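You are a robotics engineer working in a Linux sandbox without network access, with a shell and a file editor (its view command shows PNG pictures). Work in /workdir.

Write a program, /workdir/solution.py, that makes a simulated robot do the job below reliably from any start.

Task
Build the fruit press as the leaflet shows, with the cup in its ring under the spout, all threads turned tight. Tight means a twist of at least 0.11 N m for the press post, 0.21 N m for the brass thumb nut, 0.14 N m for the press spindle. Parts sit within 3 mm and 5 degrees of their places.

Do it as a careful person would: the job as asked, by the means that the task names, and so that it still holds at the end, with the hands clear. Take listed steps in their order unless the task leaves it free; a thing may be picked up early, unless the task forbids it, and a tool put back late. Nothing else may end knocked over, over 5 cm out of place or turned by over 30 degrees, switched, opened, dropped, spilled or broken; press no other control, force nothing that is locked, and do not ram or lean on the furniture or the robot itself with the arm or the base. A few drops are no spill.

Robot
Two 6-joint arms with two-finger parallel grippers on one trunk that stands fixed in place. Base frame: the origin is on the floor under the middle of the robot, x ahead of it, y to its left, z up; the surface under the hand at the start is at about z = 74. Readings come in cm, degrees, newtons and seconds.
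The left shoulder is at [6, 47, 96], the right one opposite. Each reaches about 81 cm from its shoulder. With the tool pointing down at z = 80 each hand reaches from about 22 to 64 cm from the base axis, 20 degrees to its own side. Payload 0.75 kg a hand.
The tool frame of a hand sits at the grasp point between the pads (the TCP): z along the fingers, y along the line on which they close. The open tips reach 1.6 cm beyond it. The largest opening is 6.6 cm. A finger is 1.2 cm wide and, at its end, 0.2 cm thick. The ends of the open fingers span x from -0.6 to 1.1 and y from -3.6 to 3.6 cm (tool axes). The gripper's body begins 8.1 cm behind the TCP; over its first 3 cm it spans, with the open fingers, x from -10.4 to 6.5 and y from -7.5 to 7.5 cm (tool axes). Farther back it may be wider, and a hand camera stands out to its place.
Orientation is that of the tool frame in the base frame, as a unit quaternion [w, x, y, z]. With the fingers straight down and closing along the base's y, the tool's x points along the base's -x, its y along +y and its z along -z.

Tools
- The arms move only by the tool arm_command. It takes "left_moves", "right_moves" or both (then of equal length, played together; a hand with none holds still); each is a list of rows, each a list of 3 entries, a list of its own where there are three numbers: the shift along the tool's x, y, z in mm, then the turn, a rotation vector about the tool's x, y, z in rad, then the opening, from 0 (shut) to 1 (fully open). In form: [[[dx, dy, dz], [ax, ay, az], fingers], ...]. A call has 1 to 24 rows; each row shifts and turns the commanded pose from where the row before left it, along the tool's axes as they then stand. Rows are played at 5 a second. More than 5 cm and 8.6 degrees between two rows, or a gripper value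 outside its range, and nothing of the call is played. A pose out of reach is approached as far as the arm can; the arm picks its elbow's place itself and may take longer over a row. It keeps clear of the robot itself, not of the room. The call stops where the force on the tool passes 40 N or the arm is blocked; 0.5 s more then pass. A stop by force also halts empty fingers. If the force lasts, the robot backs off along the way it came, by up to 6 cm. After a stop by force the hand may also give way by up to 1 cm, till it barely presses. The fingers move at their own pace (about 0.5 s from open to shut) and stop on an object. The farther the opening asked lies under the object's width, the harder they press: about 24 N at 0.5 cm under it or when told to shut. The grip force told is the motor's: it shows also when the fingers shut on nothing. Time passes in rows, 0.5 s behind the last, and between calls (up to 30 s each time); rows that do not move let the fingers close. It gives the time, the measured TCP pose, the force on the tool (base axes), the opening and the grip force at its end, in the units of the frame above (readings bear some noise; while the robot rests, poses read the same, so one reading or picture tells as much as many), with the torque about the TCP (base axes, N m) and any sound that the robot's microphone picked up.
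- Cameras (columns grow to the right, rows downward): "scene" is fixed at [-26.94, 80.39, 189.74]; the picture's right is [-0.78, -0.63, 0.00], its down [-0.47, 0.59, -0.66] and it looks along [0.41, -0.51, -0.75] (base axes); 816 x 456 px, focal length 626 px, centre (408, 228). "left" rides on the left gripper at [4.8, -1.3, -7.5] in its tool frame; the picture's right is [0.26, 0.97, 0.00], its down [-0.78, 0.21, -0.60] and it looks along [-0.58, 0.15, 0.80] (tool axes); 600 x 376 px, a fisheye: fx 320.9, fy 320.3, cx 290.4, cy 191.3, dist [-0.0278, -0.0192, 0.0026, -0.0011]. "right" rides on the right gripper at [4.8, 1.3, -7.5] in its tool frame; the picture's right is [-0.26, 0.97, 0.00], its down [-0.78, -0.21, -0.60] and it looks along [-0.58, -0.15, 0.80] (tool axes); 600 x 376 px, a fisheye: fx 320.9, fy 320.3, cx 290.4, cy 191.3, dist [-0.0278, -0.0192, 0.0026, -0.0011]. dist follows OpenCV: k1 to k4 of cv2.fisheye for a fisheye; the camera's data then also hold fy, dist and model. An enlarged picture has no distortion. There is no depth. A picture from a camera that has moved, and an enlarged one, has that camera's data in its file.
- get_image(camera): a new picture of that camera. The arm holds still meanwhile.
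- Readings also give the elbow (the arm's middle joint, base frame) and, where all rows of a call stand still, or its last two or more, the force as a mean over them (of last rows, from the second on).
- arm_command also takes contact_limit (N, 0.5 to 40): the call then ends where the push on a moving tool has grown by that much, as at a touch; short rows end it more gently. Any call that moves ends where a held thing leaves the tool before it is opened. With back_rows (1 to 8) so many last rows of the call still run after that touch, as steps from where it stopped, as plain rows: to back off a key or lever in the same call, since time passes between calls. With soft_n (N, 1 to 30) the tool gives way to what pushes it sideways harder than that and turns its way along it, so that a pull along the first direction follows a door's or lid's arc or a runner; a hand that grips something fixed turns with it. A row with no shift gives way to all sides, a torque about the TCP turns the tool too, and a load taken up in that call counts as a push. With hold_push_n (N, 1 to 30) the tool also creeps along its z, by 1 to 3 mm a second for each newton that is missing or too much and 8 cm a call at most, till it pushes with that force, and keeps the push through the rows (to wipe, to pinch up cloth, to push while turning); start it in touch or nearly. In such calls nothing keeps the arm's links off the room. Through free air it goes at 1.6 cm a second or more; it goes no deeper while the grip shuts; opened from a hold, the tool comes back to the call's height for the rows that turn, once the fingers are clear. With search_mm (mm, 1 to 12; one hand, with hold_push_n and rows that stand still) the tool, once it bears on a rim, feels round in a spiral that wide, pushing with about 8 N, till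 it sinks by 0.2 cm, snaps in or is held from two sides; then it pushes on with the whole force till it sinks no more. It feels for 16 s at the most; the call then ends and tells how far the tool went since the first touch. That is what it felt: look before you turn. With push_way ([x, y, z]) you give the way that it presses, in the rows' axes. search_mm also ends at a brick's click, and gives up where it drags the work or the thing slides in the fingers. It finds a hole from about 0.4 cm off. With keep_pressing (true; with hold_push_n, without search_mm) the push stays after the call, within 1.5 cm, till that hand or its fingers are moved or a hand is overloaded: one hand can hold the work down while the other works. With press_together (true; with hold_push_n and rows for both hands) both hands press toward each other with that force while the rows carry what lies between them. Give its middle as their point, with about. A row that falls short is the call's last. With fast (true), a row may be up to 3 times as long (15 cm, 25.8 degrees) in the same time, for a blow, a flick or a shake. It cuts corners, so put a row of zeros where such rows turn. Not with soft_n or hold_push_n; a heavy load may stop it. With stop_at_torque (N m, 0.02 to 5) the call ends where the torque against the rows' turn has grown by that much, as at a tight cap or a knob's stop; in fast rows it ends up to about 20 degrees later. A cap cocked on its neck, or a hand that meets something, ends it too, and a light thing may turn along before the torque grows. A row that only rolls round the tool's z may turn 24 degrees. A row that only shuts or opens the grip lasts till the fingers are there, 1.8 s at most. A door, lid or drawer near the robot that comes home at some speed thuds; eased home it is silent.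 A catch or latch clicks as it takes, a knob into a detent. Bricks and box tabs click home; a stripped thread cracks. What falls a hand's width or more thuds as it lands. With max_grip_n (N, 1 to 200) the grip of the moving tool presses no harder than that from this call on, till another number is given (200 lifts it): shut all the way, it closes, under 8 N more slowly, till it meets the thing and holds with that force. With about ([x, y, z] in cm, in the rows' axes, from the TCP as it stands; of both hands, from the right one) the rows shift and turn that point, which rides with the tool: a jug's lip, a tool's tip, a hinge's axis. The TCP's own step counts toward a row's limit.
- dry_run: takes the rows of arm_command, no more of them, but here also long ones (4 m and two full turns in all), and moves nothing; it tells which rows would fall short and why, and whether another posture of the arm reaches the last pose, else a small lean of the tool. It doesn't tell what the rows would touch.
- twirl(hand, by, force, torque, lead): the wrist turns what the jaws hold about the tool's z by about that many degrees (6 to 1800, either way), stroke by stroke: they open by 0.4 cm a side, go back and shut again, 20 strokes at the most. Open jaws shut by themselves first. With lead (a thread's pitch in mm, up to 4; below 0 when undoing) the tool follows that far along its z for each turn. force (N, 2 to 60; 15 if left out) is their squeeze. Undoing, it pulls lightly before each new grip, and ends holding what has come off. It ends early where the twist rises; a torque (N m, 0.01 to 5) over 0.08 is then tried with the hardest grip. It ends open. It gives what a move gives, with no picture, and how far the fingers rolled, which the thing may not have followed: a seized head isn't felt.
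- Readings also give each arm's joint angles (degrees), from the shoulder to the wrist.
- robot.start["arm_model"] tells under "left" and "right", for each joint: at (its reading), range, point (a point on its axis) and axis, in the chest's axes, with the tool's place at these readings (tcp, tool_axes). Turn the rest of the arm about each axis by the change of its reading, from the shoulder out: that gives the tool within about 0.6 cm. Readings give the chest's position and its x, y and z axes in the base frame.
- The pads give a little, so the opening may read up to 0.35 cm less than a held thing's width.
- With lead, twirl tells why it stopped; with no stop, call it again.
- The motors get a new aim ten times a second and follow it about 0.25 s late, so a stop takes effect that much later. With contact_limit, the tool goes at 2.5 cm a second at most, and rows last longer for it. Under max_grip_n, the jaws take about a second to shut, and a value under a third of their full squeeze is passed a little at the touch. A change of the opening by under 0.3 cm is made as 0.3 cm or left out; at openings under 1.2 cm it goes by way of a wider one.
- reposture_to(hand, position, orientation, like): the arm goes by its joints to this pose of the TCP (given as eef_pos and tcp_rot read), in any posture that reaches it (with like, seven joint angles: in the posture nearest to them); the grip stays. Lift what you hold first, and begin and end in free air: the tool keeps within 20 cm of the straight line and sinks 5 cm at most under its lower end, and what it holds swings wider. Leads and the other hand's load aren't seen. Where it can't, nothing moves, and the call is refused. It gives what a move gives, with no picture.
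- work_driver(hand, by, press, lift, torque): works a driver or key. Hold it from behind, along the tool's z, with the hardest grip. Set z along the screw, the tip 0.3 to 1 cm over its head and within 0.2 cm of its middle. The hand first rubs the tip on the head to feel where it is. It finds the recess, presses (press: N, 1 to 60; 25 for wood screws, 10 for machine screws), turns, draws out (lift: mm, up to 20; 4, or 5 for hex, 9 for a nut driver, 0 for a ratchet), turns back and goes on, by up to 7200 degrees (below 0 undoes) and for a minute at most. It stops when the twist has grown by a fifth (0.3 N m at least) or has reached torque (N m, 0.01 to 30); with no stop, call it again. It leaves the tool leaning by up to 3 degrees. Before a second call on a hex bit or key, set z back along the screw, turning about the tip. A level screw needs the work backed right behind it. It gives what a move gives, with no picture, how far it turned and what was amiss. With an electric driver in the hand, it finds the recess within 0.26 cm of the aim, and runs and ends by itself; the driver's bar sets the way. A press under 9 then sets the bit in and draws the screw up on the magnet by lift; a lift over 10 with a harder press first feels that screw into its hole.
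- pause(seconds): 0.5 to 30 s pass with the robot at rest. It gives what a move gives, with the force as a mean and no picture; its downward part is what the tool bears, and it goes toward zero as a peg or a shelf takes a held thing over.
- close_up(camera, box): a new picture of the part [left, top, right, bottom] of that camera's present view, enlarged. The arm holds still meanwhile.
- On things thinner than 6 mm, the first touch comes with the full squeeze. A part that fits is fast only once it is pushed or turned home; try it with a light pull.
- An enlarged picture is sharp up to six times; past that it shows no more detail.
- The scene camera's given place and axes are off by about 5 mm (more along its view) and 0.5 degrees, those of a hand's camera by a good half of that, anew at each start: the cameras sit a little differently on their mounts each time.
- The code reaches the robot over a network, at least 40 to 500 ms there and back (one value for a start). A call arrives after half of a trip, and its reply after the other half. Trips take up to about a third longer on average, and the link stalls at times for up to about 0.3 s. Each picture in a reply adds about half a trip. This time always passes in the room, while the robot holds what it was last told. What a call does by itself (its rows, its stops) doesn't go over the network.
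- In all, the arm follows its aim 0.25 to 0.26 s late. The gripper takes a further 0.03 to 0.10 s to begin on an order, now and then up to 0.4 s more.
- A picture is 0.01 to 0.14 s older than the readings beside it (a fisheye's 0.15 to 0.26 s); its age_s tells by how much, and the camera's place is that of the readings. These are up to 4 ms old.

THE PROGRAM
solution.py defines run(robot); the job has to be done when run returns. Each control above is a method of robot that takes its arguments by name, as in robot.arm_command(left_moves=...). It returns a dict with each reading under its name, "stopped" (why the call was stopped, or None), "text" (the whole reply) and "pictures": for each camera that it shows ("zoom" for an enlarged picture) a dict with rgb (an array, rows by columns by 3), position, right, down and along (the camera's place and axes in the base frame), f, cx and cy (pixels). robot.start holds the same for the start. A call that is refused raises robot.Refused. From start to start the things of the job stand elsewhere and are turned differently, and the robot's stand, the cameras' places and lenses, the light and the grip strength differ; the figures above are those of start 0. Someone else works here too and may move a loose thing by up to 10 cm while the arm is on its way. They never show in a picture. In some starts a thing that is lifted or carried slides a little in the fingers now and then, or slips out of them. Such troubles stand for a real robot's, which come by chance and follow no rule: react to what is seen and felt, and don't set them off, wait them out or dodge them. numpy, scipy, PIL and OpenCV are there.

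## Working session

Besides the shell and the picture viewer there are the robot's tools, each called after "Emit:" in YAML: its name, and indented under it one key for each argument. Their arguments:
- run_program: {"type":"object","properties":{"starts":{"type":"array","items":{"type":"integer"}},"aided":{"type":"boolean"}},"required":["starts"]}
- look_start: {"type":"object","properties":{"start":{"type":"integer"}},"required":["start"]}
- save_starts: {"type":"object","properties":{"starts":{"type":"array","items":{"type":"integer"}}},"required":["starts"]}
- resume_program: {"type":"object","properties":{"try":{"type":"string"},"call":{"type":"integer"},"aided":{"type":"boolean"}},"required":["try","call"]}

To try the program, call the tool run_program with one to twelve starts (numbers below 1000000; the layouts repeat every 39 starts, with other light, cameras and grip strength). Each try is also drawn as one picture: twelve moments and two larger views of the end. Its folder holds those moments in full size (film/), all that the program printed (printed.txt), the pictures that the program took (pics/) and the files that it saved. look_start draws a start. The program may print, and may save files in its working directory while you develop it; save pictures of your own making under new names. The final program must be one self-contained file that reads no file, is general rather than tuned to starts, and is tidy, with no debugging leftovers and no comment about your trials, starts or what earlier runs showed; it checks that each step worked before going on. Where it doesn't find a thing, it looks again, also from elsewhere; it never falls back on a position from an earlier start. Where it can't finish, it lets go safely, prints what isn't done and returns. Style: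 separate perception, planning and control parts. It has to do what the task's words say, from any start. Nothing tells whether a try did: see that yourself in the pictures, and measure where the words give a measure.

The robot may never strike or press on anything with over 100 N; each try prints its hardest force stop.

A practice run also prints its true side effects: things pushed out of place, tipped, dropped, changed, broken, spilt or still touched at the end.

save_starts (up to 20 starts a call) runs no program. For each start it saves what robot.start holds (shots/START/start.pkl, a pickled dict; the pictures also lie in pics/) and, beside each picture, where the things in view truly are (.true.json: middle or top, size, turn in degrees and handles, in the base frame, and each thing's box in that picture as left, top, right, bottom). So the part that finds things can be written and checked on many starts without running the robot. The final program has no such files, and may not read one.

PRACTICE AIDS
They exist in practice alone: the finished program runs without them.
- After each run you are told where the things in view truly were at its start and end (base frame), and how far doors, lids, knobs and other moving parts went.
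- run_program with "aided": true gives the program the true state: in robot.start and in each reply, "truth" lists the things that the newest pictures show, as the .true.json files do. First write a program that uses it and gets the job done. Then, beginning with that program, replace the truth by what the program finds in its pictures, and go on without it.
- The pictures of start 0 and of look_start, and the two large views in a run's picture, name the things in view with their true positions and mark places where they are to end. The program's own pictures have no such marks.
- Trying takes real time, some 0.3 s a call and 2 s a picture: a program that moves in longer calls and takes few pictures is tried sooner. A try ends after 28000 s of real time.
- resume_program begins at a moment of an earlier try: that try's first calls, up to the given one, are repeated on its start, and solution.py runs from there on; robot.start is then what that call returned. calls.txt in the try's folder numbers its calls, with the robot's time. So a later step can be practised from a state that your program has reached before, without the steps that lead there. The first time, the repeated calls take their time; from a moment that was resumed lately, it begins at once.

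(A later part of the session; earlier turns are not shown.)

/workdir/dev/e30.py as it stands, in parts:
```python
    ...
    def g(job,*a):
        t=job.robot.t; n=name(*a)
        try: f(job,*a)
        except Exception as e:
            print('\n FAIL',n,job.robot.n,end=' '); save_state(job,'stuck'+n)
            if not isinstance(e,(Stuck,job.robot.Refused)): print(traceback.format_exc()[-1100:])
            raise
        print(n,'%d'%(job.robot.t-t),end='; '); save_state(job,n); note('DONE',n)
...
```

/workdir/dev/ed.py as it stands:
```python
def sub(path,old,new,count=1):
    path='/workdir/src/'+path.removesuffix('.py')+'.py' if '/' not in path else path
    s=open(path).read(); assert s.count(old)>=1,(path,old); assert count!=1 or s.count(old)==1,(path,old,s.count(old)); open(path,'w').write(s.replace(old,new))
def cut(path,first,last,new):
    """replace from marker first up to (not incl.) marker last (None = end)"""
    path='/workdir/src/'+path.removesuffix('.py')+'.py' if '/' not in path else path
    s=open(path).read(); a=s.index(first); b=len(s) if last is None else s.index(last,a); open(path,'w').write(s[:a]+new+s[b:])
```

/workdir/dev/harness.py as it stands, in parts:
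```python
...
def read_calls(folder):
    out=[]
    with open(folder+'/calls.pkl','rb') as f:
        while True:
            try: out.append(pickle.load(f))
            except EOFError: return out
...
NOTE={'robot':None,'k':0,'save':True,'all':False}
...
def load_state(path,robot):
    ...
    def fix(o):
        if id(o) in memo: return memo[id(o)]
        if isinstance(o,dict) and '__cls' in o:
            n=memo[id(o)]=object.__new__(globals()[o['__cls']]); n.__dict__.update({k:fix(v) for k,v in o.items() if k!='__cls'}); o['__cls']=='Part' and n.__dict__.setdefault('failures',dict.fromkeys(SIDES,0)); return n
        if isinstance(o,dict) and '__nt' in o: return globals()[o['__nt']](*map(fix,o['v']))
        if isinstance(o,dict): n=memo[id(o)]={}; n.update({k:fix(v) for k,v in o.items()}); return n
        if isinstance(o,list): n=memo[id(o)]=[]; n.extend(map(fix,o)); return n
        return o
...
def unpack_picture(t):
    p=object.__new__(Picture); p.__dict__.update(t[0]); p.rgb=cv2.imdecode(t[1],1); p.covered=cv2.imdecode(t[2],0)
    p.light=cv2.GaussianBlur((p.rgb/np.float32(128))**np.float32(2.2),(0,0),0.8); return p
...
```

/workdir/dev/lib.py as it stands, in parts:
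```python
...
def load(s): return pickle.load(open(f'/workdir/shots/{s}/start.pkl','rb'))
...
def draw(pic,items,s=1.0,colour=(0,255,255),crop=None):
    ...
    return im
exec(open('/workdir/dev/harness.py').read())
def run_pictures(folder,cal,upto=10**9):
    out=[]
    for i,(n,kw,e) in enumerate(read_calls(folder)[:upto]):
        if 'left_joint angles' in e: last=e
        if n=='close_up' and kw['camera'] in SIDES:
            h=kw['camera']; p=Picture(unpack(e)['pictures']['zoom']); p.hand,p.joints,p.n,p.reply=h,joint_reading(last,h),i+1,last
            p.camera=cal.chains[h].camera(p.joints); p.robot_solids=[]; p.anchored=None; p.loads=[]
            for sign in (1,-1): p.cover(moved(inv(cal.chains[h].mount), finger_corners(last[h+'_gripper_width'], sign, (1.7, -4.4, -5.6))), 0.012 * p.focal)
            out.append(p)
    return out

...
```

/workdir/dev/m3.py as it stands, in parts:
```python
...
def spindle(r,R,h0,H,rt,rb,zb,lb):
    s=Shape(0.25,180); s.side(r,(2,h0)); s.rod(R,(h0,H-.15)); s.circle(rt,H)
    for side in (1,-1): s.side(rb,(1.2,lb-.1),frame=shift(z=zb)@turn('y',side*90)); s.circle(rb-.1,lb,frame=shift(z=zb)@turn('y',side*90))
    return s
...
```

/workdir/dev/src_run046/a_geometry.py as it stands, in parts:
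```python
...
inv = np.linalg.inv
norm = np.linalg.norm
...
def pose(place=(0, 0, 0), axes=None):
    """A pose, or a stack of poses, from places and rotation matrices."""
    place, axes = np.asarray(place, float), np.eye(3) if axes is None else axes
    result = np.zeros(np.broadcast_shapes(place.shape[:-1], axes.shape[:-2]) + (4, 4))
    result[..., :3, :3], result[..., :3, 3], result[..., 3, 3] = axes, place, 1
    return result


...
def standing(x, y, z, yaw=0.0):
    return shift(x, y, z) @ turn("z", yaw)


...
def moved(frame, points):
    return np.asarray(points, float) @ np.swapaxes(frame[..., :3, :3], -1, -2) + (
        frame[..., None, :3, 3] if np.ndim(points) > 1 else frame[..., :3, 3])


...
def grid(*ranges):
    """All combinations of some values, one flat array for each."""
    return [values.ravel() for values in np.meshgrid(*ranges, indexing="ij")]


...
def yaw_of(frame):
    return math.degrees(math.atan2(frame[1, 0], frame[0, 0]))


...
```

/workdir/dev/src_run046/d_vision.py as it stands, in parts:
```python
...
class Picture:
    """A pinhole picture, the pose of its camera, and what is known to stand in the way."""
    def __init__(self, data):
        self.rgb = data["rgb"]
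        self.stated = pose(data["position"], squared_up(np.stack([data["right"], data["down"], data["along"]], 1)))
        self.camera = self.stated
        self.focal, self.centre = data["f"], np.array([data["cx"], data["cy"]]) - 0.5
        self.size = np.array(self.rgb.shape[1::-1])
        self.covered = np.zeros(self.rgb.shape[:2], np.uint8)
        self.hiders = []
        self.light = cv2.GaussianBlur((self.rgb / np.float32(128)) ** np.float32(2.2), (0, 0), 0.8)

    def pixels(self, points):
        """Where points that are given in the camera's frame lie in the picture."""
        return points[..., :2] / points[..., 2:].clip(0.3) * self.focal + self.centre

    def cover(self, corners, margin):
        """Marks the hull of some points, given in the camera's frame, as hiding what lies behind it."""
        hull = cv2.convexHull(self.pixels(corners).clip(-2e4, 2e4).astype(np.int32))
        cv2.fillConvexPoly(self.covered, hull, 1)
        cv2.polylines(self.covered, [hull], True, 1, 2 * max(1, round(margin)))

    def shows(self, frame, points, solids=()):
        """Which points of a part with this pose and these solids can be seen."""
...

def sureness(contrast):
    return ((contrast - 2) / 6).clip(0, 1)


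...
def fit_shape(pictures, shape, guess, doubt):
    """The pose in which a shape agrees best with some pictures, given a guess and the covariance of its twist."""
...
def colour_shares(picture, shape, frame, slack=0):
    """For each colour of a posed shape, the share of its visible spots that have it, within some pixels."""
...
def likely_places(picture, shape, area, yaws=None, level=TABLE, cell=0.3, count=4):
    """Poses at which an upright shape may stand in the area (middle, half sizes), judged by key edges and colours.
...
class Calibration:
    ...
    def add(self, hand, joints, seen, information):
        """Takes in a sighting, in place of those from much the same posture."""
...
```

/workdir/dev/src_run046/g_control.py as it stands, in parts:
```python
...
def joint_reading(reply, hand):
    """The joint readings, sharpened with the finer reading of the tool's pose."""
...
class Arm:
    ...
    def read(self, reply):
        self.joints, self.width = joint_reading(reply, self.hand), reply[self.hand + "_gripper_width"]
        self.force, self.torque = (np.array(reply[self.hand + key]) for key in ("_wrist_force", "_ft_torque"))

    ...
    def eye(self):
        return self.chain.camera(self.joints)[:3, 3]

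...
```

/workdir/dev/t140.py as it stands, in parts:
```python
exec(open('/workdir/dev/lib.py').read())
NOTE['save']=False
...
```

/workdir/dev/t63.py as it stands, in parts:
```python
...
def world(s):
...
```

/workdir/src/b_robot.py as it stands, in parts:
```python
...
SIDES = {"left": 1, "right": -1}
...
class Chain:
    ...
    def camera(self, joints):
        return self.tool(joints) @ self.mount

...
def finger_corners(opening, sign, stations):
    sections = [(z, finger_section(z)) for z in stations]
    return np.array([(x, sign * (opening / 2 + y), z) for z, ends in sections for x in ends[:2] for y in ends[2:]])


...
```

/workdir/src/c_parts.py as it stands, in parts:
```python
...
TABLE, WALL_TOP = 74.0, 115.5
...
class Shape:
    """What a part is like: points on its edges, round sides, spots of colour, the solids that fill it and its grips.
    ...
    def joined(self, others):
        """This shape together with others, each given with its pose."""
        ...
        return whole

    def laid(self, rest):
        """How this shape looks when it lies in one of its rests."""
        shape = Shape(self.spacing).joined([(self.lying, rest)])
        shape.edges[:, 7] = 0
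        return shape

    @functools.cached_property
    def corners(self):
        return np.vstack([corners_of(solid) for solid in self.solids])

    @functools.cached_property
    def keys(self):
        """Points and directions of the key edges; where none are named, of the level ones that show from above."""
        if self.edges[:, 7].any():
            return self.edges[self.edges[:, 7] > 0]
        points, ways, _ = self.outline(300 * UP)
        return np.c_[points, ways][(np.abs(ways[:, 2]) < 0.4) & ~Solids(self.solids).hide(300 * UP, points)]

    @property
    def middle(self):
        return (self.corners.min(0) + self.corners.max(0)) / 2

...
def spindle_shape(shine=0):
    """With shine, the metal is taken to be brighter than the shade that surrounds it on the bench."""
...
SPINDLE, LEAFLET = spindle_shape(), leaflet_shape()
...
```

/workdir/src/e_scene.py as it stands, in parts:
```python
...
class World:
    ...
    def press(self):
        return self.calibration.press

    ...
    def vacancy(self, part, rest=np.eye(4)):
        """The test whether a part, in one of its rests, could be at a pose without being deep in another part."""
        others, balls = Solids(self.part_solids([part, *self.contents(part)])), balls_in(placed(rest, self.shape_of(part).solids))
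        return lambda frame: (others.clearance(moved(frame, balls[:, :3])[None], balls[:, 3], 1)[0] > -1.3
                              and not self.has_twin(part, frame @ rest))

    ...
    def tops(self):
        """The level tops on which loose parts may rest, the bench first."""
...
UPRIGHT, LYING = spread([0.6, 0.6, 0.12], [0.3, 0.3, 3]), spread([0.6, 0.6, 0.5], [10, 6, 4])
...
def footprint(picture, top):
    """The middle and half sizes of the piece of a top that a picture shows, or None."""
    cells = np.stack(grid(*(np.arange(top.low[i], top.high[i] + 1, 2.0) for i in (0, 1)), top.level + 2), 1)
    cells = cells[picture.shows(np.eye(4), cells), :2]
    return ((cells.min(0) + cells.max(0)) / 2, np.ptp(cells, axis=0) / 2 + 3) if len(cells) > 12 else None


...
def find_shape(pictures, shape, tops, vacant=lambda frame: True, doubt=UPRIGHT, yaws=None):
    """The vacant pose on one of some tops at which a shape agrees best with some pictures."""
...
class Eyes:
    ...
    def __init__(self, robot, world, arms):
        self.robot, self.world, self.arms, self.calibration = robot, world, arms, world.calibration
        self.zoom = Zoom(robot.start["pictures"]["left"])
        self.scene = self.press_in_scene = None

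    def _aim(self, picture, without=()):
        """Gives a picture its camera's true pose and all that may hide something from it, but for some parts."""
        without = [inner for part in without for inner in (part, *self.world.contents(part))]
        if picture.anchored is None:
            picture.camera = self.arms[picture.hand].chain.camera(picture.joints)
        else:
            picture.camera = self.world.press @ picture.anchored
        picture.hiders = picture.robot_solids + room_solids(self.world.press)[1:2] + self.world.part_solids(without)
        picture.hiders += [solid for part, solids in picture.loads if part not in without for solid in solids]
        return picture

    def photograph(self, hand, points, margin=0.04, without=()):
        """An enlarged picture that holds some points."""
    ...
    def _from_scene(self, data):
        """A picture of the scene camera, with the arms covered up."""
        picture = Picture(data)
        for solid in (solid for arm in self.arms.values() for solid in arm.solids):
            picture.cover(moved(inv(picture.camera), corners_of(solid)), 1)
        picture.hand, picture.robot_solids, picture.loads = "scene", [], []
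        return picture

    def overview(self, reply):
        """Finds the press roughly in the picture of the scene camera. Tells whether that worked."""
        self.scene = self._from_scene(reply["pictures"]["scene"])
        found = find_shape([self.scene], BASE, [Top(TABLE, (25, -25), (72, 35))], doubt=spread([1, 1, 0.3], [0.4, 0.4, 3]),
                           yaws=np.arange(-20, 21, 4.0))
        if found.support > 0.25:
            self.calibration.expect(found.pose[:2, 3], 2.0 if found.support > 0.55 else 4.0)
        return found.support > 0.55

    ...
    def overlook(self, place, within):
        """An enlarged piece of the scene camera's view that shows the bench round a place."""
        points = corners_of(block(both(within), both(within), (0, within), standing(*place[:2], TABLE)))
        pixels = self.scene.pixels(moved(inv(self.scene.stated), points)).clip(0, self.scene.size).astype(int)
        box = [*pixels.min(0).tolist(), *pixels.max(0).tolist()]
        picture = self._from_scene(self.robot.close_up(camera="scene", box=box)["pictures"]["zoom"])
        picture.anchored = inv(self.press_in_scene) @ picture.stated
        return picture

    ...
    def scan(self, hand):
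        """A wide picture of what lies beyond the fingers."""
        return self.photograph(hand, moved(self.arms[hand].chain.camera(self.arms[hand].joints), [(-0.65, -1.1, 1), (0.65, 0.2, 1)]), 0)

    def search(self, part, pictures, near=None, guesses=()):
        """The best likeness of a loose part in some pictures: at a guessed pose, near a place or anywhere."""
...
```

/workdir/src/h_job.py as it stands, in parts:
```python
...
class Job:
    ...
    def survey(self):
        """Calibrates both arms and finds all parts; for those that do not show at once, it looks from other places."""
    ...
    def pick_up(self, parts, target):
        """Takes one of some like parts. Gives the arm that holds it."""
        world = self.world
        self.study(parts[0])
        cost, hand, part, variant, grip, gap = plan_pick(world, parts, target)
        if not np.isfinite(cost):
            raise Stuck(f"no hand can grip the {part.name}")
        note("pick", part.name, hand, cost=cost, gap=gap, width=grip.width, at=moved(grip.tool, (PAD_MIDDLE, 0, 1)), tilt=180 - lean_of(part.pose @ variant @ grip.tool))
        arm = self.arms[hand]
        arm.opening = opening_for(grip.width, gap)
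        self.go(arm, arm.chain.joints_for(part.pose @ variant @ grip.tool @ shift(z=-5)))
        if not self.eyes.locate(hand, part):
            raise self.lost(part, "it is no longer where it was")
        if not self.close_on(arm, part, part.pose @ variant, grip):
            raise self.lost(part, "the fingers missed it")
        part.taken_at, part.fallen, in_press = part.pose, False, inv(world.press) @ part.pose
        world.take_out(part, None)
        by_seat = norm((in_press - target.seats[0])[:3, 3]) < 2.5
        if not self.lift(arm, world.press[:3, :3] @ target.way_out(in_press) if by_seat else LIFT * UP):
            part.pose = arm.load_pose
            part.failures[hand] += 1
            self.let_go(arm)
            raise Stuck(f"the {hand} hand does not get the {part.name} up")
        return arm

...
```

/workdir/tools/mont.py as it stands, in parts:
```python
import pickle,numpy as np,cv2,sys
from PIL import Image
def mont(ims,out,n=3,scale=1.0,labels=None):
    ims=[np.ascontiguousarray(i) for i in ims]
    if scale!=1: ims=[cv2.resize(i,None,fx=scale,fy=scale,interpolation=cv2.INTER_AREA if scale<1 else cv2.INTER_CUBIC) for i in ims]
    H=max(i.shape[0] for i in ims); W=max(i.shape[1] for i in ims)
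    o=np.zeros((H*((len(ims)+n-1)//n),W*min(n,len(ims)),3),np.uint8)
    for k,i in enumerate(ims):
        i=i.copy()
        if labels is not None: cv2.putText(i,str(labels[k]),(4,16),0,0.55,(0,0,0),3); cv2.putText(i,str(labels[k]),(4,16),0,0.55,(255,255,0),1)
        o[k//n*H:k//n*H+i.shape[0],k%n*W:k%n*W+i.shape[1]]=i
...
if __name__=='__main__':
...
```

View /tmp/m.png

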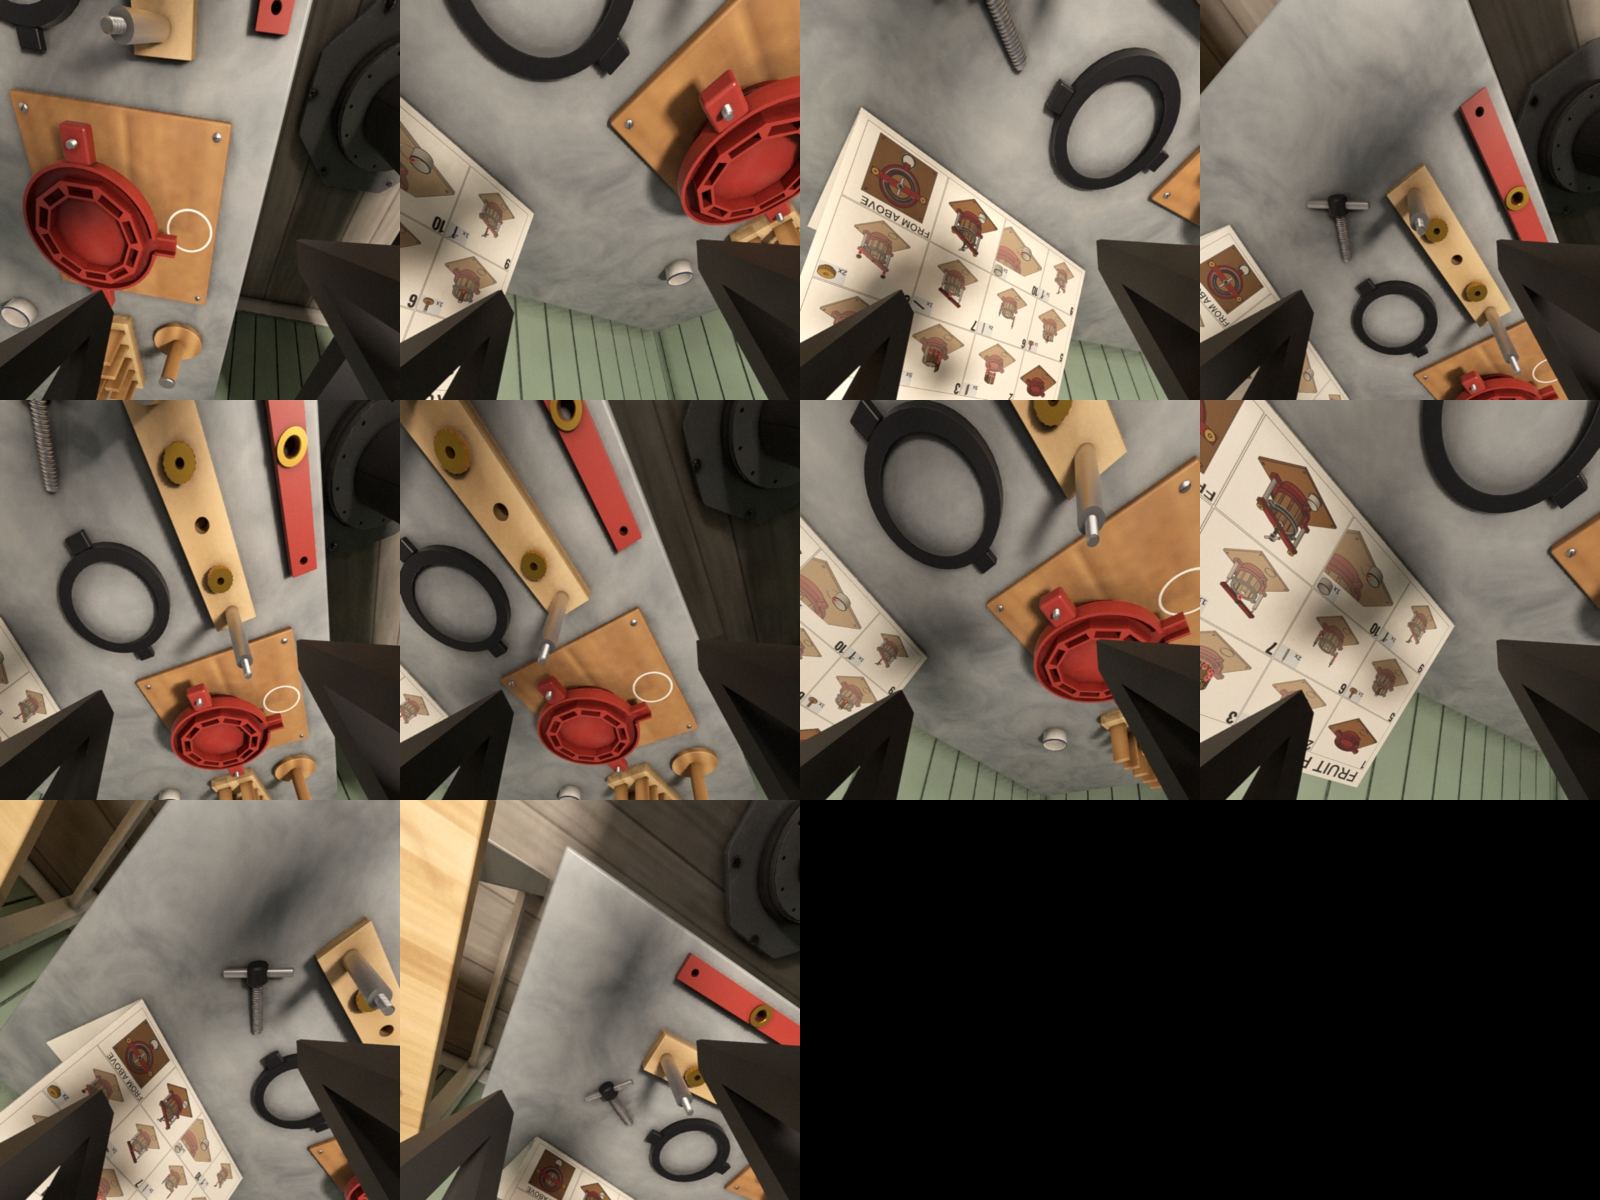

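```bash
cd /workdir; ls runs | sed 's/_start.*//' | uniq -c | tail -22; ls runs/048_start273/state | sort -n | head -3; ls runs/045*/state | grep -i survey | head -30 | tr '\n' ' '; cat dev/e30.py; df -h /workdir | tail -1; grep -n "colours\[\|colour_shares" src/*.py | cut -c1-170; grep -n "paint(\|telltale" src/c_parts.py | cut -c1-150
```

```text
      1 027
      1 028
      1 029
      1 030
      3 031
      3 032
      3 033
     12 034
     12 035
     12 036
     12 037
     12 038
     12 039
     12 040
     12 041
     12 042
     12 043
     12 044
     12 045
     12 046
      1 047
     12 048
72_survey.pkl
104_s54.pkl
124_s18.pkl
72_survey.pkl 71_survey.pkl 73_survey.pkl 71_survey.pkl 70_survey.pkl 72_survey.pkl 71_survey.pkl 77_survey.pkl 74_survey.pkl 70_survey.pkl 72_survey.pkl 65_survey.pkl import traceback
def tr(robot,name):
    if 'truth' not in robot.last: return None
    o=[o for o in true_things(robot.last) if o['name']==name]
    return (o[0]['centre'],o[0]['yaw'],o[0]['tilt']) if o else None
_run,_install,_survey=run,Job.install,Job.survey
def _timed(f,name):
    def g(job,*a):
        t=job.robot.t; n=name(*a)
        try: f(job,*a)
        except Exception as e:
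            print('\n FAIL',n,job.robot.n,end=' '); save_state(job,'stuck'+n)
            if not isinstance(e,(Stuck,job.robot.Refused)): print(traceback.format_exc()[-1100:])
            raise
        print(n,'%d'%(job.robot.t-t),end='; '); save_state(job,n); note('DONE',n)
    return g
Job.install=_timed(_install,lambda s,t:t.name.replace('stave at ','s').replace(' degrees','').replace(' ',''))
Job.survey=_timed(_survey,lambda:'survey')
def run(robot):
    NOTE['robot']=robot=Logged(robot); t0=time.process_time()
    _run(robot); print('\ncalls',robot.n,'cpu %d'%(time.process_time()-t0))
/dev/vda        252G   36G   46G  45% /
src/d_vision.py:168:def colour_shares(picture, shape, frame, slack=0):
src/d_vision.py:174:            patch = picture.colours[colour][max(0, y - slack):y + slack + 1, max(0, x - slack):x + slack + 1]
src/d_vision.py:200:            maps.update({name: cv2.remap(picture.colours[name], at, None, cv2.INTER_LINEAR) / np.float32(255) - 0.7
src/e_scene.py:168:    colour = min(colour_shares(picture, shape, fit.pose).values(), default=0)
src/e_scene.py:348:            note("locate", seen.name, support=fit.support, colour=colour_shares(picture, seen.shape, fit.pose, 4).get(seen.shape.telltale, 1), seen=fit
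src/e_scene.py:349:            telltale = colour_shares(picture, seen.shape, fit.pose, 4).get(seen.shape.telltale, 1) if lean_of(fit.pose) < 45 else 1
55:    def __init__(self, spacing, period=360, weight=0.0, least_support=0.45, telltale=None):
57:        self.least_support, self.telltale = least_support, telltale
100:    def paint(self, colour, corners, z):
196:        shape.paint("red", [(0, side * 9.5), (-10, side * 0.6)], LUG_TOP)
197:        shape.paint("wood", [(-14, side * 9), (-9, side * 11), (-14, side * 5), (7, side * 11)], BOARD_TOP)
200:    shape.paint("red", [*polygon(3, 8), *polygon(1.2, 4)], TRAY_FLOOR + 0.8)
215:    shape.paint("wood", [(0, 0)], STAVE_LENGTH)
230:    shape.paint("wood", [(x, y) for x in (-10, -6.3, -2.1, 2.1, 6.3, 10) for y in (-4.5, 0, 4.5)], 2.58)
244:    shape.paint("wood", polygon(3.6, 8), 1.3)
245:    shape.paint("plain", polygon(0.4, 3), 11.2)
257:    shape.paint("plain", polygon(1.5, 6), 3.4)
275:        shape.paint("dark", [(x, side * y) for x in both(0.5) for y in (7.6, 8.3)], 1.6)
276:    shape.paint("dark", polygon(6.1, 12), 1.6)
277:    shape.paint("light", [*polygon(3, 4), *polygon(9, 6)], 1.6)
286:    shape = Shape(0.6, 180, weight=1.2, telltale="wood")
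294:    shape.lying.paint("red", [(side * x, 0) for side in (1, -1) for x in (1.0, 1.1, 1.2, 1.3, 3, 6, 9, 11.8)], 0.3)
295:    shape.paint("red", [(side * x, y) for side in (1, -1) for x in (3, 6, 9, 11.8) for y in both(0.8)], YOKE_HEIGHT)
296:    shape.paint("wood", polygon(1.0, 8), BUSH_TOP)
309:    shape.paint("wood", [(x, y) for x in (-12.1, -8.3, -2.5, 2.5, 8.3, 12.1) for y in both(1.9)], 2.8)
320:    shape.paint("plain", polygon(0.5, 3), POST_SHOULDER)
336:    shape.lying.paint("brass", polygon(0.9, 6), 0.95)
337:    shape.paint("brass", polygon(0.8, 4), 1.5)
355:        shape.paint("dark", [(x, 0) for x in both(0.6)], z)
357:        shape.paint("metal", [(x, 0) for x in (*both(2.4), *both(3.4))], BAR_HEIGHT)
```

```bash
cd /workdir; export OMP_NUM_THREADS=1 OPENBLAS_NUM_THREADS=1; mkdir -p /tmp/sv; cat > dev/t141.py <<'E'
exec(open('/workdir/dev/lib.py').read())
NOTE['save']=False
def first_calls(folder,n):
    out=[]
    with open(folder+'/calls.pkl','rb') as f:
        while len(out)<n:
            try: out.append(pickle.load(f))
            except EOFError: break
    return out
for folder in sorted(glob.glob('/workdir/runs/0[34]*_start*')):
    name=os.path.basename(folder)
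    if int(name[:3])<34 or os.path.exists('/tmp/sv/'+name+'.pkl'): continue
    S=sorted(glob.glob(folder+'/state/*survey.pkl'),key=lambda p:int(os.path.basename(p).split('_')[0]))
    if not S: continue
    n=int(os.path.basename(S[0]).split('_')[0])
    try:
        job=load_state(S[0],None)
        calls=first_calls(folder,n)
        sc=[i for i,c in enumerate(calls) if c[0]=='close_up' and c[1]['camera']=='scene']
        P=[]
        for i,(nm,kw,e) in enumerate(calls):
            if 'left_joint angles' in e: last=e
            if nm=='close_up' and kw['camera'] in SIDES and i>sc[0]:
                h=kw['camera']; P.append((h,e['pictures']['zoom'],joint_reading(last,h),last[h+'_gripper_width']))
        pickle.dump((S[0],P),open('/tmp/sv/'+name+'.pkl','wb'))
        print(name,len(P),job.world.spindle.pose is not None,end='; ')
    except Exception as e: print(name,'ERR',repr(e)[:60],end='; ')
E
cat >> dev/lib.py <<'E'

def survey_case(name):
    path,P=pickle.load(open('/tmp/sv/'+name+'.pkl','rb')); job=load_state(path,None); out=[]
    for h,data,joints,width in P:
        p=Picture({**data,'rgb':cv2.imdecode(data['rgb'],1)}); p.hand,p.joints=h,joints; p.robot_solids=[]; p.anchored=None; p.loads=[]
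        for sign in (1,-1): p.cover(moved(inv(job.calibration.chains[h].mount), finger_corners(width, sign, (1.7, -4.4, -5.6))), 0.012 * p.focal)
        out.append(job.eyes._aim(p,[job.world.spindle]))
    return job,out
def survey_names(): return sorted(os.path.basename(p)[:-4] for p in glob.glob('/tmp/sv/*.pkl'))
E
time python dev/t141.py | tail -c 1500; ls /tmp/sv | wc -l
```

```text
 042_start136 10 True; 042_start139 10 True; 042_start141 10 True; 042_start143 10 True; 042_start146 10 True; 042_start150 10 True; 042_start152 20 True; 042_start153 10 True; 043_start156 10 True; 043_start161 20 False; 043_start162 10 True; 043_start166 10 True; 043_start167 10 True; 043_start168 10 True; 043_start173 10 True; 043_start175 10 True; 043_start178 10 True; 043_start180 10 True; 043_start182 10 True; 043_start192 10 True; 044_start127 10 True; 044_start156 10 True; 044_start161 22 True; 044_start162 10 True; 044_start166 10 True; 044_start168 10 True; 044_start173 10 True; 044_start175 10 True; 044_start178 10 True; 044_start180 10 True; 044_start182 10 True; 044_start192 10 True; 045_start200 10 True; 045_start204 10 True; 045_start206 10 True; 045_start209 10 True; 045_start211 10 True; 045_start221 10 True; 045_start223 10 True; 045_start225 10 True; 045_start226 10 True; 045_start229 10 True; 045_start230 10 True; 045_start233 10 True; 046_start243 10 True; 046_start245 10 True; 046_start247 10 True; 046_start248 10 True; 046_start249 10 True; 046_start252 10 True; 046_start261 10 True; 046_start263 10 True; 046_start264 10 True; 046_start266 10 True; 046_start267 10 True; 046_start271 10 True; 048_start273 10 True; 048_start274 10 True; 048_start276 10 True; 048_start279 20 False; 048_start281 10 True; 048_start284 10 True; 048_start290 10 True; 048_start292 10 True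; 048_start295 10 True; 048_start297 22 False; 048_start298 10 True; 048_start309 10 True; 154
real	0m10.805s
user	0m5.540s
sys	0m2.852s
```

```bash
cd /workdir; export OMP_NUM_THREADS=1 OPENBLAS_NUM_THREADS=1; cat > dev/t142.py <<'E'
exec(open('/workdir/dev/lib.py').read())
NOTE['save']=False
seen=set(); rows=[]
for name in survey_names()[::-1]:
    s=int(name.split('start')[1])
    if s in seen: continue
    seen.add(s)
    try: job,P=survey_case(name)
    except Exception as e: print(name,'ERR',repr(e)[:50]); continue
    W=job.world
    cells=np.stack(grid(np.arange(-19,20,2.),np.arange(-55,56,2.),0),1)+W.press[:3,3]
    for hand in SIDES:
        R=[]
        for p in P:
            if p.hand!=hand: continue
            c=cells[p.shows(np.eye(4),cells+[0,0,.1])]
            if len(c)<20: continue
            u=p.pixels(moved(inv(p.camera),c)).round().astype(int)
            rgb=cv2.GaussianBlur(p.rgb,(0,0),1.0).astype(np.float32)+4
            b=np.median(rgb[u[:,1],u[:,0]],0)
            ratios=np.log(rgb[...,:2]/rgb[...,1:]); grey=(np.abs(ratios).max(2)<0.2)&(rgb[...,1]>70)&(p.covered==0)
            old=np.median(rgb[grey],0) if grey.sum()>500 else np.full(3,130.)
            R.append([*np.log(b[:2]/b[1:]),b[1],*np.log(old[:2]/old[1:]),old[1]])
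        R=np.array(R); rows.append((s,hand=='left',*np.median(R,0),*R[:,:2].std(0),np.abs(R[:,:2].sum(1)-R[:,3:5].sum(1)).max()))
rows=np.array(rows); print(len(rows))
print('pct R/G',np.percentile(rows[:,2],[0,5,25,50,75,95,100])); print('pct G/B',np.percentile(rows[:,3],[0,5,25,50,75,95,100])); print('G',np.percentile(rows[:,4],[0,5,50,95,100]))
print(rows[np.argsort(-rows[:,-1])[:14]])
print('corr of hands',np.corrcoef(rows[0::2,2],rows[1::2,2])[0,1],np.corrcoef(rows[0::2,3],rows[1::2,3])[0,1])
E
time python dev/t142.py
```

```text
240
pct R/G [-0.16 -0.05 -0.03 -0.01  0.02  0.06  0.28]
pct G/B [-0.12 -0.07 -0.03 -0.01  0.02  0.06  0.14]
G [ 89.   113.95 135.   163.02 212.  ]
[[279.     0.     0.28   0.14 119.     0.     0.   130.     0.01   0.01   0.49]
 [309.     0.    -0.05  -0.03 145.    -0.04  -0.02 144.     0.     0.01   0.12]
 [292.     0.    -0.04  -0.08 149.    -0.02  -0.06 148.     0.     0.01   0.1 ]
 [161.     0.     0.     0.04 119.5    0.01   0.05 124.     0.01   0.01   0.09]
 [ 32.     1.     0.08   0.02 134.5    0.08   0.05 120.     0.01   0.01   0.08]
 [152.     0.     0.01   0.02 155.25   0.02   0.05 155.     0.02   0.01   0.08]
 [ 32.     0.     0.02  -0.02 126.     0.03   0.   125.     0.01   0.01   0.08]
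 [243.     0.    -0.06  -0.12 123.    -0.05  -0.1  127.     0.     0.01   0.07]
 [261.     0.     0.03   0.02 118.     0.04   0.03 126.     0.01   0.01   0.07]
 [266.     0.     0.02   0.05 123.5    0.02   0.06 126.     0.01   0.02   0.07]
 [  1.     0.    -0.05  -0.09 128.    -0.04  -0.06 132.     0.     0.01   0.07]
 [  5.     0.    -0.03  -0.08 135.5   -0.02  -0.06 135.     0.     0.01   0.06]
 [ 18.     0.    -0.02  -0.05 157.    -0.01  -0.04 159.     0.     0.     0.06]
 [ 16.     0.    -0.02   0.   113.    -0.01   0.03 118.     0.01   0.01   0.06]]
corr of hands 0.41244543055434807 0.7023036210362994
real	0m52.676s
user	0m52.253s
sys	0m0.766s
```

```bash
cd /workdir; export OMP_NUM_THREADS=1 OPENBLAS_NUM_THREADS=1; cp -r src dev/src_run048; sed -n 48,135p src/c_parts.py; cat > /tmp/ed1.py <<'E'
exec(open('/workdir/dev/ed.py').read())
sub('d_vision','''        self.hiders = []
        self.light''','''        self.hiders, self.tint = [], np.zeros(2)
        self.light''')
sub('d_vision','''    @functools.cached_property
    def colours(self):
        """How well each pixel passes for each colour that the parts have, from 0 to 255."""
        rgb = cv2.GaussianBlur(self.rgb, (0, 0), 1.0).astype(np.float32) + 4
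        ratios = np.log(rgb[..., :2] / rgb[..., 1:])
        grey = (np.abs(ratios).max(2) < 0.2) & (rgb[..., 1] > 70) & (self.covered == 0)
        bench = np.median(rgb[grey], 0) if grey.sum() > 500 else np.full(3, 130.0)
''','''    def tints(self):
        """The smoothed picture, and for each pixel the logarithms of red over green and of green over blue."""
        rgb = cv2.GaussianBlur(self.rgb, (0, 0), 1.0).astype(np.float32) + 4
        return rgb, np.log(rgb[..., :2] / rgb[..., 1:])

    def tints_at(self, points):
        """The tints of those of some points that can be seen."""
        x, y = self.pixels(moved(inv(self.camera), points[self.shows(np.eye(4), points)])).round().astype(int).T
        return self.tints()[1][y, x]

    @functools.cached_property
    def colours(self):
        """How well each pixel passes for each colour that the parts have, from 0 to 255."""
        rgb, tints = self.tints()
        grey = (np.abs(tints - self.tint).max(2) < 0.2) & (rgb[..., 1] > 70) & (self.covered == 0)
        bench = np.median(rgb[grey], 0) if grey.sum() > 500 else 130 * np.exp([self.tint[0], 0, -self.tint[1]])
''')
sub('d_vision','''def sureness(contrast):''','''def commonest(tints):
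    """The tint round which most of some tints gather; neutral, if there are too few."""
    if len(tints) < 30:
        return np.zeros(2)
    tints = tints[::1 + len(tints) // 600]
    alike = norm(tints[:, None] - tints, axis=2) < 0.04
    return tints[alike[alike.sum(1).argmax()]].mean(0)


def sureness(contrast):''')
sub('e_scene','''        self.scene = self.press_in_scene = None

''','''        self.scene = self.press_in_scene = None
        self.bench_tints = dict.fromkeys([*SIDES, "scene"], np.zeros((0, 2)))
        self.tints = dict.fromkeys(self.bench_tints, np.zeros(2))

    def _balance(self, picture, middle):
        """Learns a camera's colour cast from the grey bench, which fills most of the room round a place."""
        hand, cells = picture.hand, np.stack(grid(np.arange(-18, 21, 2.0), np.arange(-50, 51, 2.0), TABLE + 0.1), 1)
        self.bench_tints[hand] = np.vstack([self.bench_tints[hand], picture.tints_at(cells + [*middle, 0])])
        picture.tint = self.tints[hand] = commonest(self.bench_tints[hand])
        return picture

''')
sub('e_scene','''        picture.hiders = picture.robot_solids +''','''        picture.tint = self.tints[picture.hand]
        picture.hiders = picture.robot_solids +''')
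sub('e_scene','''        self.scene = self._from_scene(reply["pictures"]["scene"])
''','''        self.scene = self._balance(self._from_scene(reply["pictures"]["scene"]), self.world.press[:2, 3])
''')
sub('e_scene','''        picture.anchored = inv(self.press_in_scene) @ picture.stated
        return picture''','''        picture.anchored = inv(self.press_in_scene) @ picture.stated
        return picture''')
sub('e_scene','''        return self.photograph(hand, moved(self.arms[hand].chain.camera(self.arms[hand].joints), [(-0.65, -1.1, 1), (0.65, 0.2, 1)]), 0)
''','''        arm = self.arms[hand]
        picture = self.photograph(hand, moved(arm.chain.camera(arm.joints), [(-0.65, -1.1, 1), (0.65, 0.2, 1)]), 0)
        return self._balance(picture, self.world.press[:2, 3])
''')
E
python /tmp/ed1.py; grep -n "class Calibration" -A22 src/d_vision.py; grep -n "def grid" -A4 src/a_geometry.py
```

```text
class Shape:
    """What a part is like: points on its edges, round sides, spots of colour, the solids that fill it and its grips.

    An edge's sign tells that it is brighter on its left (1) or right (-1); a key edge is level and easy to see.
    Rests are the ways in which a slender part may lie, overturns those in which a squat one lies only after a fall."""

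    def __init__(self, spacing, period=360, weight=0.0, least_support=0.45, telltale=None):
        self.spacing, self.period, self.weight = spacing, period, weight
        self.least_support, self.telltale = least_support, telltale
        self.edges, self.rounds, self.spots, self.solids, self.grips = np.zeros((0, 8)), [], [], [], []
        self.symmetries, self.leans = turn("z", np.arange(0, 360, period or 10)), []
        self.lying, self.rests, self.overturns, self.stance = self, [], [], np.eye(4)

    def _add(self, points, ways, sign, key, frame):
        rows = np.c_[moved(frame, points), ways @ frame[:3, :3].T, np.tile([sign, key], (len(points), 1))]
        self.edges = np.vstack([self.edges, rows])

    def line(self, start, end, sign=0, key=False, frame=np.eye(4)):
        way = np.subtract(end, start)
        count = max(3, round(norm(way) / self.spacing))
        shares = (np.arange(count)[:, None] + 1) / (count + 1)
        self._add(start + way * shares, np.tile(way / norm(way), (count, 1)), sign, key, frame)

    def loop(self, corners, z, sign=0, key=False, frame=np.eye(4)):
        for start, end in zip(corners, np.roll(corners, -1, 0)):
            self.line((*start, z), (*end, z), sign, key, frame)

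    def circle(self, radius, z, sign=0, key=False, frame=np.eye(4), span=180):
        count = max(10, round(radius * np.radians(2 * span) / self.spacing))
        angles = np.radians(span) * ((2 * np.arange(count) + 1) / count - 1)
        cos, sin = np.cos(angles), np.sin(angles)
        self._add(np.c_[radius * cos, radius * sin, 0 * cos + z], np.c_[-sin, cos, 0 * cos], sign, key, frame)

    def box(self, x, y, z, key=False, frame=np.eye(4)):
        self.solids.append(block(x, y, z, frame))
        self.loop(rectangle(x, y), z[0], frame=frame)
        self.loop(rectangle(x, y), z[1], key=key, frame=frame)
        for corner in rectangle(x, y):
            self.line((*corner, z[0]), (*corner, z[1]), frame=frame)

    def side(self, radius, z, bore=0.0, frame=np.eye(4), sign=0):
        self.solids.append(tube(radius, z, bore, frame))
        self.rounds.append((frame, radius, np.linspace(*z, max(2, round(np.ptp(z) / self.spacing)) + 2)[1:-1], sign))

    def rod(self, radius, z, bore=0.0, key=False, frame=np.eye(4)):
        self.side(radius, z, bore, frame)
        self.circle(radius, z[0], frame=frame)
        self.circle(radius, z[1], key=key, frame=frame)
        if bore:
            self.circle(bore, z[1], key=key, frame=frame)

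    def paint(self, colour, corners, z):
        self.spots += [(colour, np.array([*corner, z])) for corner in corners]

    def grip(self, width, place, bearings, tilts, depth, cost=0.0, frame=np.eye(4)):
        """Grips across a width at a place, as far as the hand keeps clear of the rest of the part."""
        tools = frame @ pinching(place, *grid(bearings, tilts), depth)
        balls = np.vstack([finger_balls(width + 0.6), body_balls("left"), body_balls("right")])
        rooms = [Solids(self.solids).clearance(moved(tools @ shift(z=-back), balls[:, :3]), balls[:, 3], 1) for back in (0, 1, 3)]
        self.grips += [Grip(tool, width, cost) for tool in tools[np.min(rooms, 0) > 0.18]]

    def joined(self, others):
        """This shape together with others, each given with its pose."""
        whole = Shape(self.spacing, self.period)
        for shape, frame in [(self, np.eye(4)), *others]:
            rows = np.c_[moved(frame, shape.edges[:, :3]), shape.edges[:, 3:6] @ frame[:3, :3].T, shape.edges[:, 6:]]
            whole.edges = np.vstack([whole.edges, rows])
            whole.rounds += [(frame @ inner, *rest) for inner, *rest in shape.rounds]
            whole.spots += [(colour, moved(frame, point)) for colour, point in shape.spots]
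            whole.solids += placed(frame, shape.solids)
        return whole

    def laid(self, rest):
        """How this shape looks when it lies in one of its rests."""
        shape = Shape(self.spacing).joined([(self.lying, rest)])
        shape.edges[:, 7] = 0
        return shape

    def corners(self):
        return np.vstack([corners_of(solid) for solid in self.solids])

    def keys(self):
        """Points and directions of the key edges; where none are named, of the level ones that show from above."""
        if self.edges[:, 7].any():
            return self.edges[self.edges[:, 7] > 0]
271:class Calibration:
272-    """Where the press stands, and by how much both arms are off their drawing.
273-
274-    All of it is solved together from the poses in which the hands' cameras have seen the press."""
275-
276-    DOUBT = np.r_[12, 12, 0.03, 2, np.tile([1.2, 0.6, 0.6, 3.5, 2, 3.5, 0.3, 0.3, 0.6, 0.005, 0.005, 0.005,
277-                                            0.25, 0.3, 0.2, 0.005, 0.005, 0.002], 2)]
278-    OWN = {"left": slice(4, 22), "right": slice(22, 40)}
279-    SLACK = spread(0.05, 0.1)
280-
281-    def __init__(self, mounts):
282-        self.chains, self.sightings = {hand: Chain(hand, mount) for hand, mount in mounts.items()}, []
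283-        self.expected = np.r_[48, 5, TABLE, np.zeros(37)]
284-        self.values, self.covariance = self.expected.copy(), np.diag(self.DOUBT ** 2)
285-
286-    @property
287-    def press(self):
288-        return standing(*self.values[:4])
289-
290-    def expect(self, place, within):
291-        self.values[:2] = self.expected[:2] = place
292-        self.covariance[[0, 1], [0, 1]] = within ** 2
293-
88:def grid(*ranges):
89-    """All combinations of some values, one flat array for each."""
90-    return [values.ravel() for values in np.meshgrid(*ranges, indexing="ij")]
91-
92-
```

```bash
cd /workdir; export OMP_NUM_THREADS=1 OPENBLAS_NUM_THREADS=1; python - <<'E'
exec(open('/workdir/dev/ed.py').read())
s=open('/workdir/dev/lib.py').read()
s=s.replace('''job=load_state(path,None); out=[]
''','''job=load_state(path,None); out=[]
    E=job.eyes; E.bench_tints=dict.fromkeys([*SIDES,"scene"],np.zeros((0,2))); E.tints=dict.fromkeys(E.bench_tints,np.zeros(2))
''').replace('''        out.append(job.eyes._aim(p,[job.world.spindle]))
    return job,out''','''        out.append(E._balance(E._aim(p,job.world.loose),job.world.press[:2,3]))
    return job,[E._aim(p,[job.world.spindle]) for p in out]''')
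open('/workdir/dev/lib.py','w').write(s)
s=open('/workdir/dev/harness.py').read()
s=s.replace("o['__cls']=='Part' and","o['__cls']=='Eyes' and (n.__dict__.setdefault('bench_tints',dict.fromkeys([*SIDES,'scene'],np.zeros((0,2)))),n.__dict__.setdefault('tints',dict.fromkeys([*SIDES,'scene'],np.zeros(2)))); o['__cls']=='Part' and")
s=s.replace("p=object.__new__(Picture); p.__dict__.update(t[0]);","p=object.__new__(Picture); p.tint=np.zeros(2); p.__dict__.update(t[0]);")
open('/workdir/dev/harness.py','w').write(s)
E
cat > dev/t143.py <<'E'
exec(open('/workdir/dev/lib.py').read())
NOTE['save']=False
class R: pass
rows=[]
for d in sorted(glob.glob('/workdir/shots/*')):
    s=int(os.path.basename(d)); r=R(); r.start=load(s); job=Job(r)
    job.eyes._balance(job.eyes._from_scene(r.start['pictures']['scene']),job.world.press[:2,3])
    rows.append((s,*job.eyes.tints['scene'],len(job.eyes.bench_tints['scene'])))
rows=np.array(rows); print(len(rows)); print(np.percentile(rows[:,1:],[0,2,5,50,95,98,100],axis=0)); print(rows[np.argsort(-np.abs(rows[:,1:3]).sum(1))[:5]])
E
python dev/t143.py
cat > dev/t144.py <<'E'
exec(open('/workdir/dev/lib.py').read())
NOTE['save']=False
rest=SPINDLE.rests[0]
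def variant(shine):
    s=spindle_shape(1); s.rounds=[(f,r,z,sg*shine) for f,r,z,sg in s.rounds]; return Shape(s.spacing).joined([(s,rest)])
V={k:variant(k) for k in (1,0,-1)}
for name in sys.argv[1:]:
    job,P=survey_case(name); W=job.world; print(name,job.eyes.tints)
    f=job.eyes.search(W.spindle,P[:10]); print('search',f.support,f.pose[:3,3],yaw_of(f.pose))
    for k,v in V.items():
        v.edges[:,7]=0
        f=find_shape(P[:10],v,W.tops(),W.vacancy(W.spindle,rest),LYING); print(k,f.support,f.pose[:3,3],yaw_of(f.pose))
        if k==0: g=f.pose
    for i,p in enumerate(P):
        out=[]
        for k,v in V.items():
            fit=fit_shape([p],v,g,LYING); out.append('%.2f/%d'%(fit.support,fit.seen))
        if fit.seen>20: print(' ',i,out,{a:round(b,2) for a,b in colour_shares(p,v,fit.pose).items()})
E
python dev/t144.py 048_start279 048_start297
```

```text
39
[[  -0.08   -0.08  639.  ]
 [  -0.07   -0.08  683.08]
 [  -0.06   -0.06  697.9 ]
 [  -0.01   -0.01  813.  ]
 [   0.04    0.03 1006.6 ]
 [   0.05    0.06 1012.24]
 [   0.09    0.13 1013.  ]]
[[  3.     0.09   0.13 774.  ]
 [  1.    -0.06  -0.08 791.  ]
 [ 28.    -0.06  -0.07 780.  ]
 [  7.    -0.08  -0.04 639.  ]
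 [  9.    -0.05  -0.05 945.  ]]
048_start279 {'left': array([-0.  , -0.02]), 'right': array([0.28, 0.13]), 'scene': array([0., 0.])}
search 0.4984695057128523 [ 35.04 -48.4   73.86] 49.614857032655834
1 0.4984695057128523 [ 38.85 -51.62  73.14] -40.36650609281196
0 0.7329163405477065 [ 39.06 -51.34  73.5 ] -38.513574342293126
-1 0.34338234504163906 [ 39.4  -51.24  73.72] -40.12878020769887
  8 ['0.55/119', '0.74/117', '0.49/119'] {'dark': np.float64(0.76), 'metal': np.float64(0.49)}
  9 ['0.79/30', '0.75/31', '0.66/46'] {'metal': np.float64(0.29)}
  18 ['0.57/90', '0.79/90', '0.56/90'] {'dark': np.float64(0.5), 'metal': np.float64(1.0)}
  19 ['0.58/123', '0.71/129', '0.50/122'] {'dark': np.float64(0.75), 'metal': np.float64(0.43)}
048_start297 {'left': array([0.04, 0.03]), 'right': array([0.05, 0.08]), 'scene': array([0., 0.])}
search 0.2215226243084443 [ 58.68 -12.17  74.9 ] -14.622482992864832
1 0.2215226243084443 [ 57.44 -16.93  73.79] -104.62135501938114
0 0.26859270008777564 [ 57.13 -15.99  73.9 ] -111.98676434177517
-1 0.1656319000542418 [ 60.23 -19.77  74.14] -177.59301768590245
  7 ['0.21/84', '0.25/84', '0.18/80'] {'dark': np.float64(0.5), 'metal': np.float64(0.21)}
  8 ['0.22/82', '0.31/86', '0.24/89'] {'dark': np.float64(0.25), 'metal': np.float64(0.1)}
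  9 ['0.27/93', '0.31/93', '0.22/90'] {'dark': np.float64(0.71), 'metal': np.float64(0.83)}
  15 ['0.20/97', '0.26/93', '0.23/66'] {'dark': np.float64(0.67), 'metal': np.float64(0.68)}
  16 ['0.22/52', '0.25/52', '0.24/50'] {'dark': np.float64(0.36)}
  19 ['0.27/64', '0.40/71', '0.33/42'] {'dark': np.float64(0.25), 'metal': np.float64(0.0)}
  20 ['0.13/62', '0.16/67', '0.19/35'] {'dark': np.float64(0.5)}
  21 ['0.15/94', '0.17/98', '0.17/98'] {'dark': np.float64(0.0), 'metal': np.float64(0.14)}
```

```bash
cd /workdir; export OMP_NUM_THREADS=1 OPENBLAS_NUM_THREADS=1; cat > dev/t145.py <<'E'
exec(open('/workdir/dev/lib.py').read())
NOTE['save']=False
rest=SPINDLE.rests[0]
def variant(shine):
    s=spindle_shape(1); s.rounds=[(f,r,z,sg*shine) for f,r,z,sg in s.rounds]; v=Shape(s.spacing).joined([(s,rest)]); v.edges[:,7]=0; return v
V={k:variant(k) for k in (1,0,-1)}
job,P=survey_case('048_start297'); W=job.world
p=P[8]
# ray through hub and tip
def onb(p,u,z): 
    d=p.camera[:3,:3]@np.r_[(np.array(u)-p.centre)/p.focal,1]; o=p.camera[:3,3]; return o+d*(z-o[2])/d[2]
hub=onb(p,(138*1.5,204*1.5),75.3); tip=onb(p,(145*1.5,262*1.5),74.7); print(hub,tip)
w=hub-tip; yaw=math.degrees(math.atan2(w[1],w[0])); g=standing(*(tip[:2]+5*w[:2]/norm(w[:2])),74,yaw); print(g[:3,3],yaw)
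print(W.vacancy(W.spindle,rest)(g), W.leaflet.pose[:3,3])
ims=[]
for i,p in enumerate(P):
    out=[]
    for k,v in V.items():
        fit=fit_shape([p],v,g,LYING); out.append('%.2f/%d'%(fit.support,fit.seen))
        if k==0: f0=fit
    if fit.seen>20:
        L=likely_places(p,V[0],footprint(p,W.tops()[0]),count=8)
        print(' ',i,out,{a:round(float(b),2) for a,b in colour_shares(p,v,f0.pose).items()},[(round(float(s),2),int(norm(f[:2,3]-g[:2,3]))) for s,f in L])
        ims.append(draw(p,[(V[0],f0.pose)],2,crop=400))
cv2.imwrite('/tmp/m.png',np.hstack(ims[:5])[...,::-1])
E
python dev/t145.py
```

```text
[ 57.44 -35.04  75.3 ] [ 62.14 -28.19  74.7 ]
[ 59.31 -32.32  74.  ] -124.43160909468854
True [ 77.47 -20.83  74.08]
  7 ['0.45/27', '0.83/29', '0.63/38'] {'metal': 0.03} [(0.48, 12), (0.48, 14), (0.46, 16), (0.45, 17), (0.45, 13), (0.45, 20), (0.44, 17), (0.43, 12)]
  8 ['0.56/109', '0.57/112', '0.45/112'] {'dark': 1.0, 'metal': 0.47} [(0.47, 15), (0.47, 14), (0.46, 21), (0.46, 12), (0.45, 17), (0.45, 20), (0.45, 12), (0.43, 19)]
  9 ['0.40/45', '0.73/39', '0.55/39'] {'metal': 0.44} [(0.5, 21), (0.49, 18), (0.49, 16), (0.46, 13), (0.46, 14), (0.46, 20), (0.45, 12), (0.44, 20)]
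  18 ['0.47/112', '0.64/112', '0.43/113'] {'dark': 1.0, 'metal': 0.63} [(0.46, 17), (0.46, 15), (0.42, 19), (0.41, 0), (0.41, 13), (0.4, 11), (0.4, 6), (0.38, 11)]
  19 ['0.53/107', '0.67/107', '0.40/105'] {'dark': 1.0, 'metal': 0.8} [(0.51, 21), (0.5, 12), (0.47, 16), (0.46, 17), (0.45, 13), (0.44, 15), (0.44, 20), (0.43, 13)]
```

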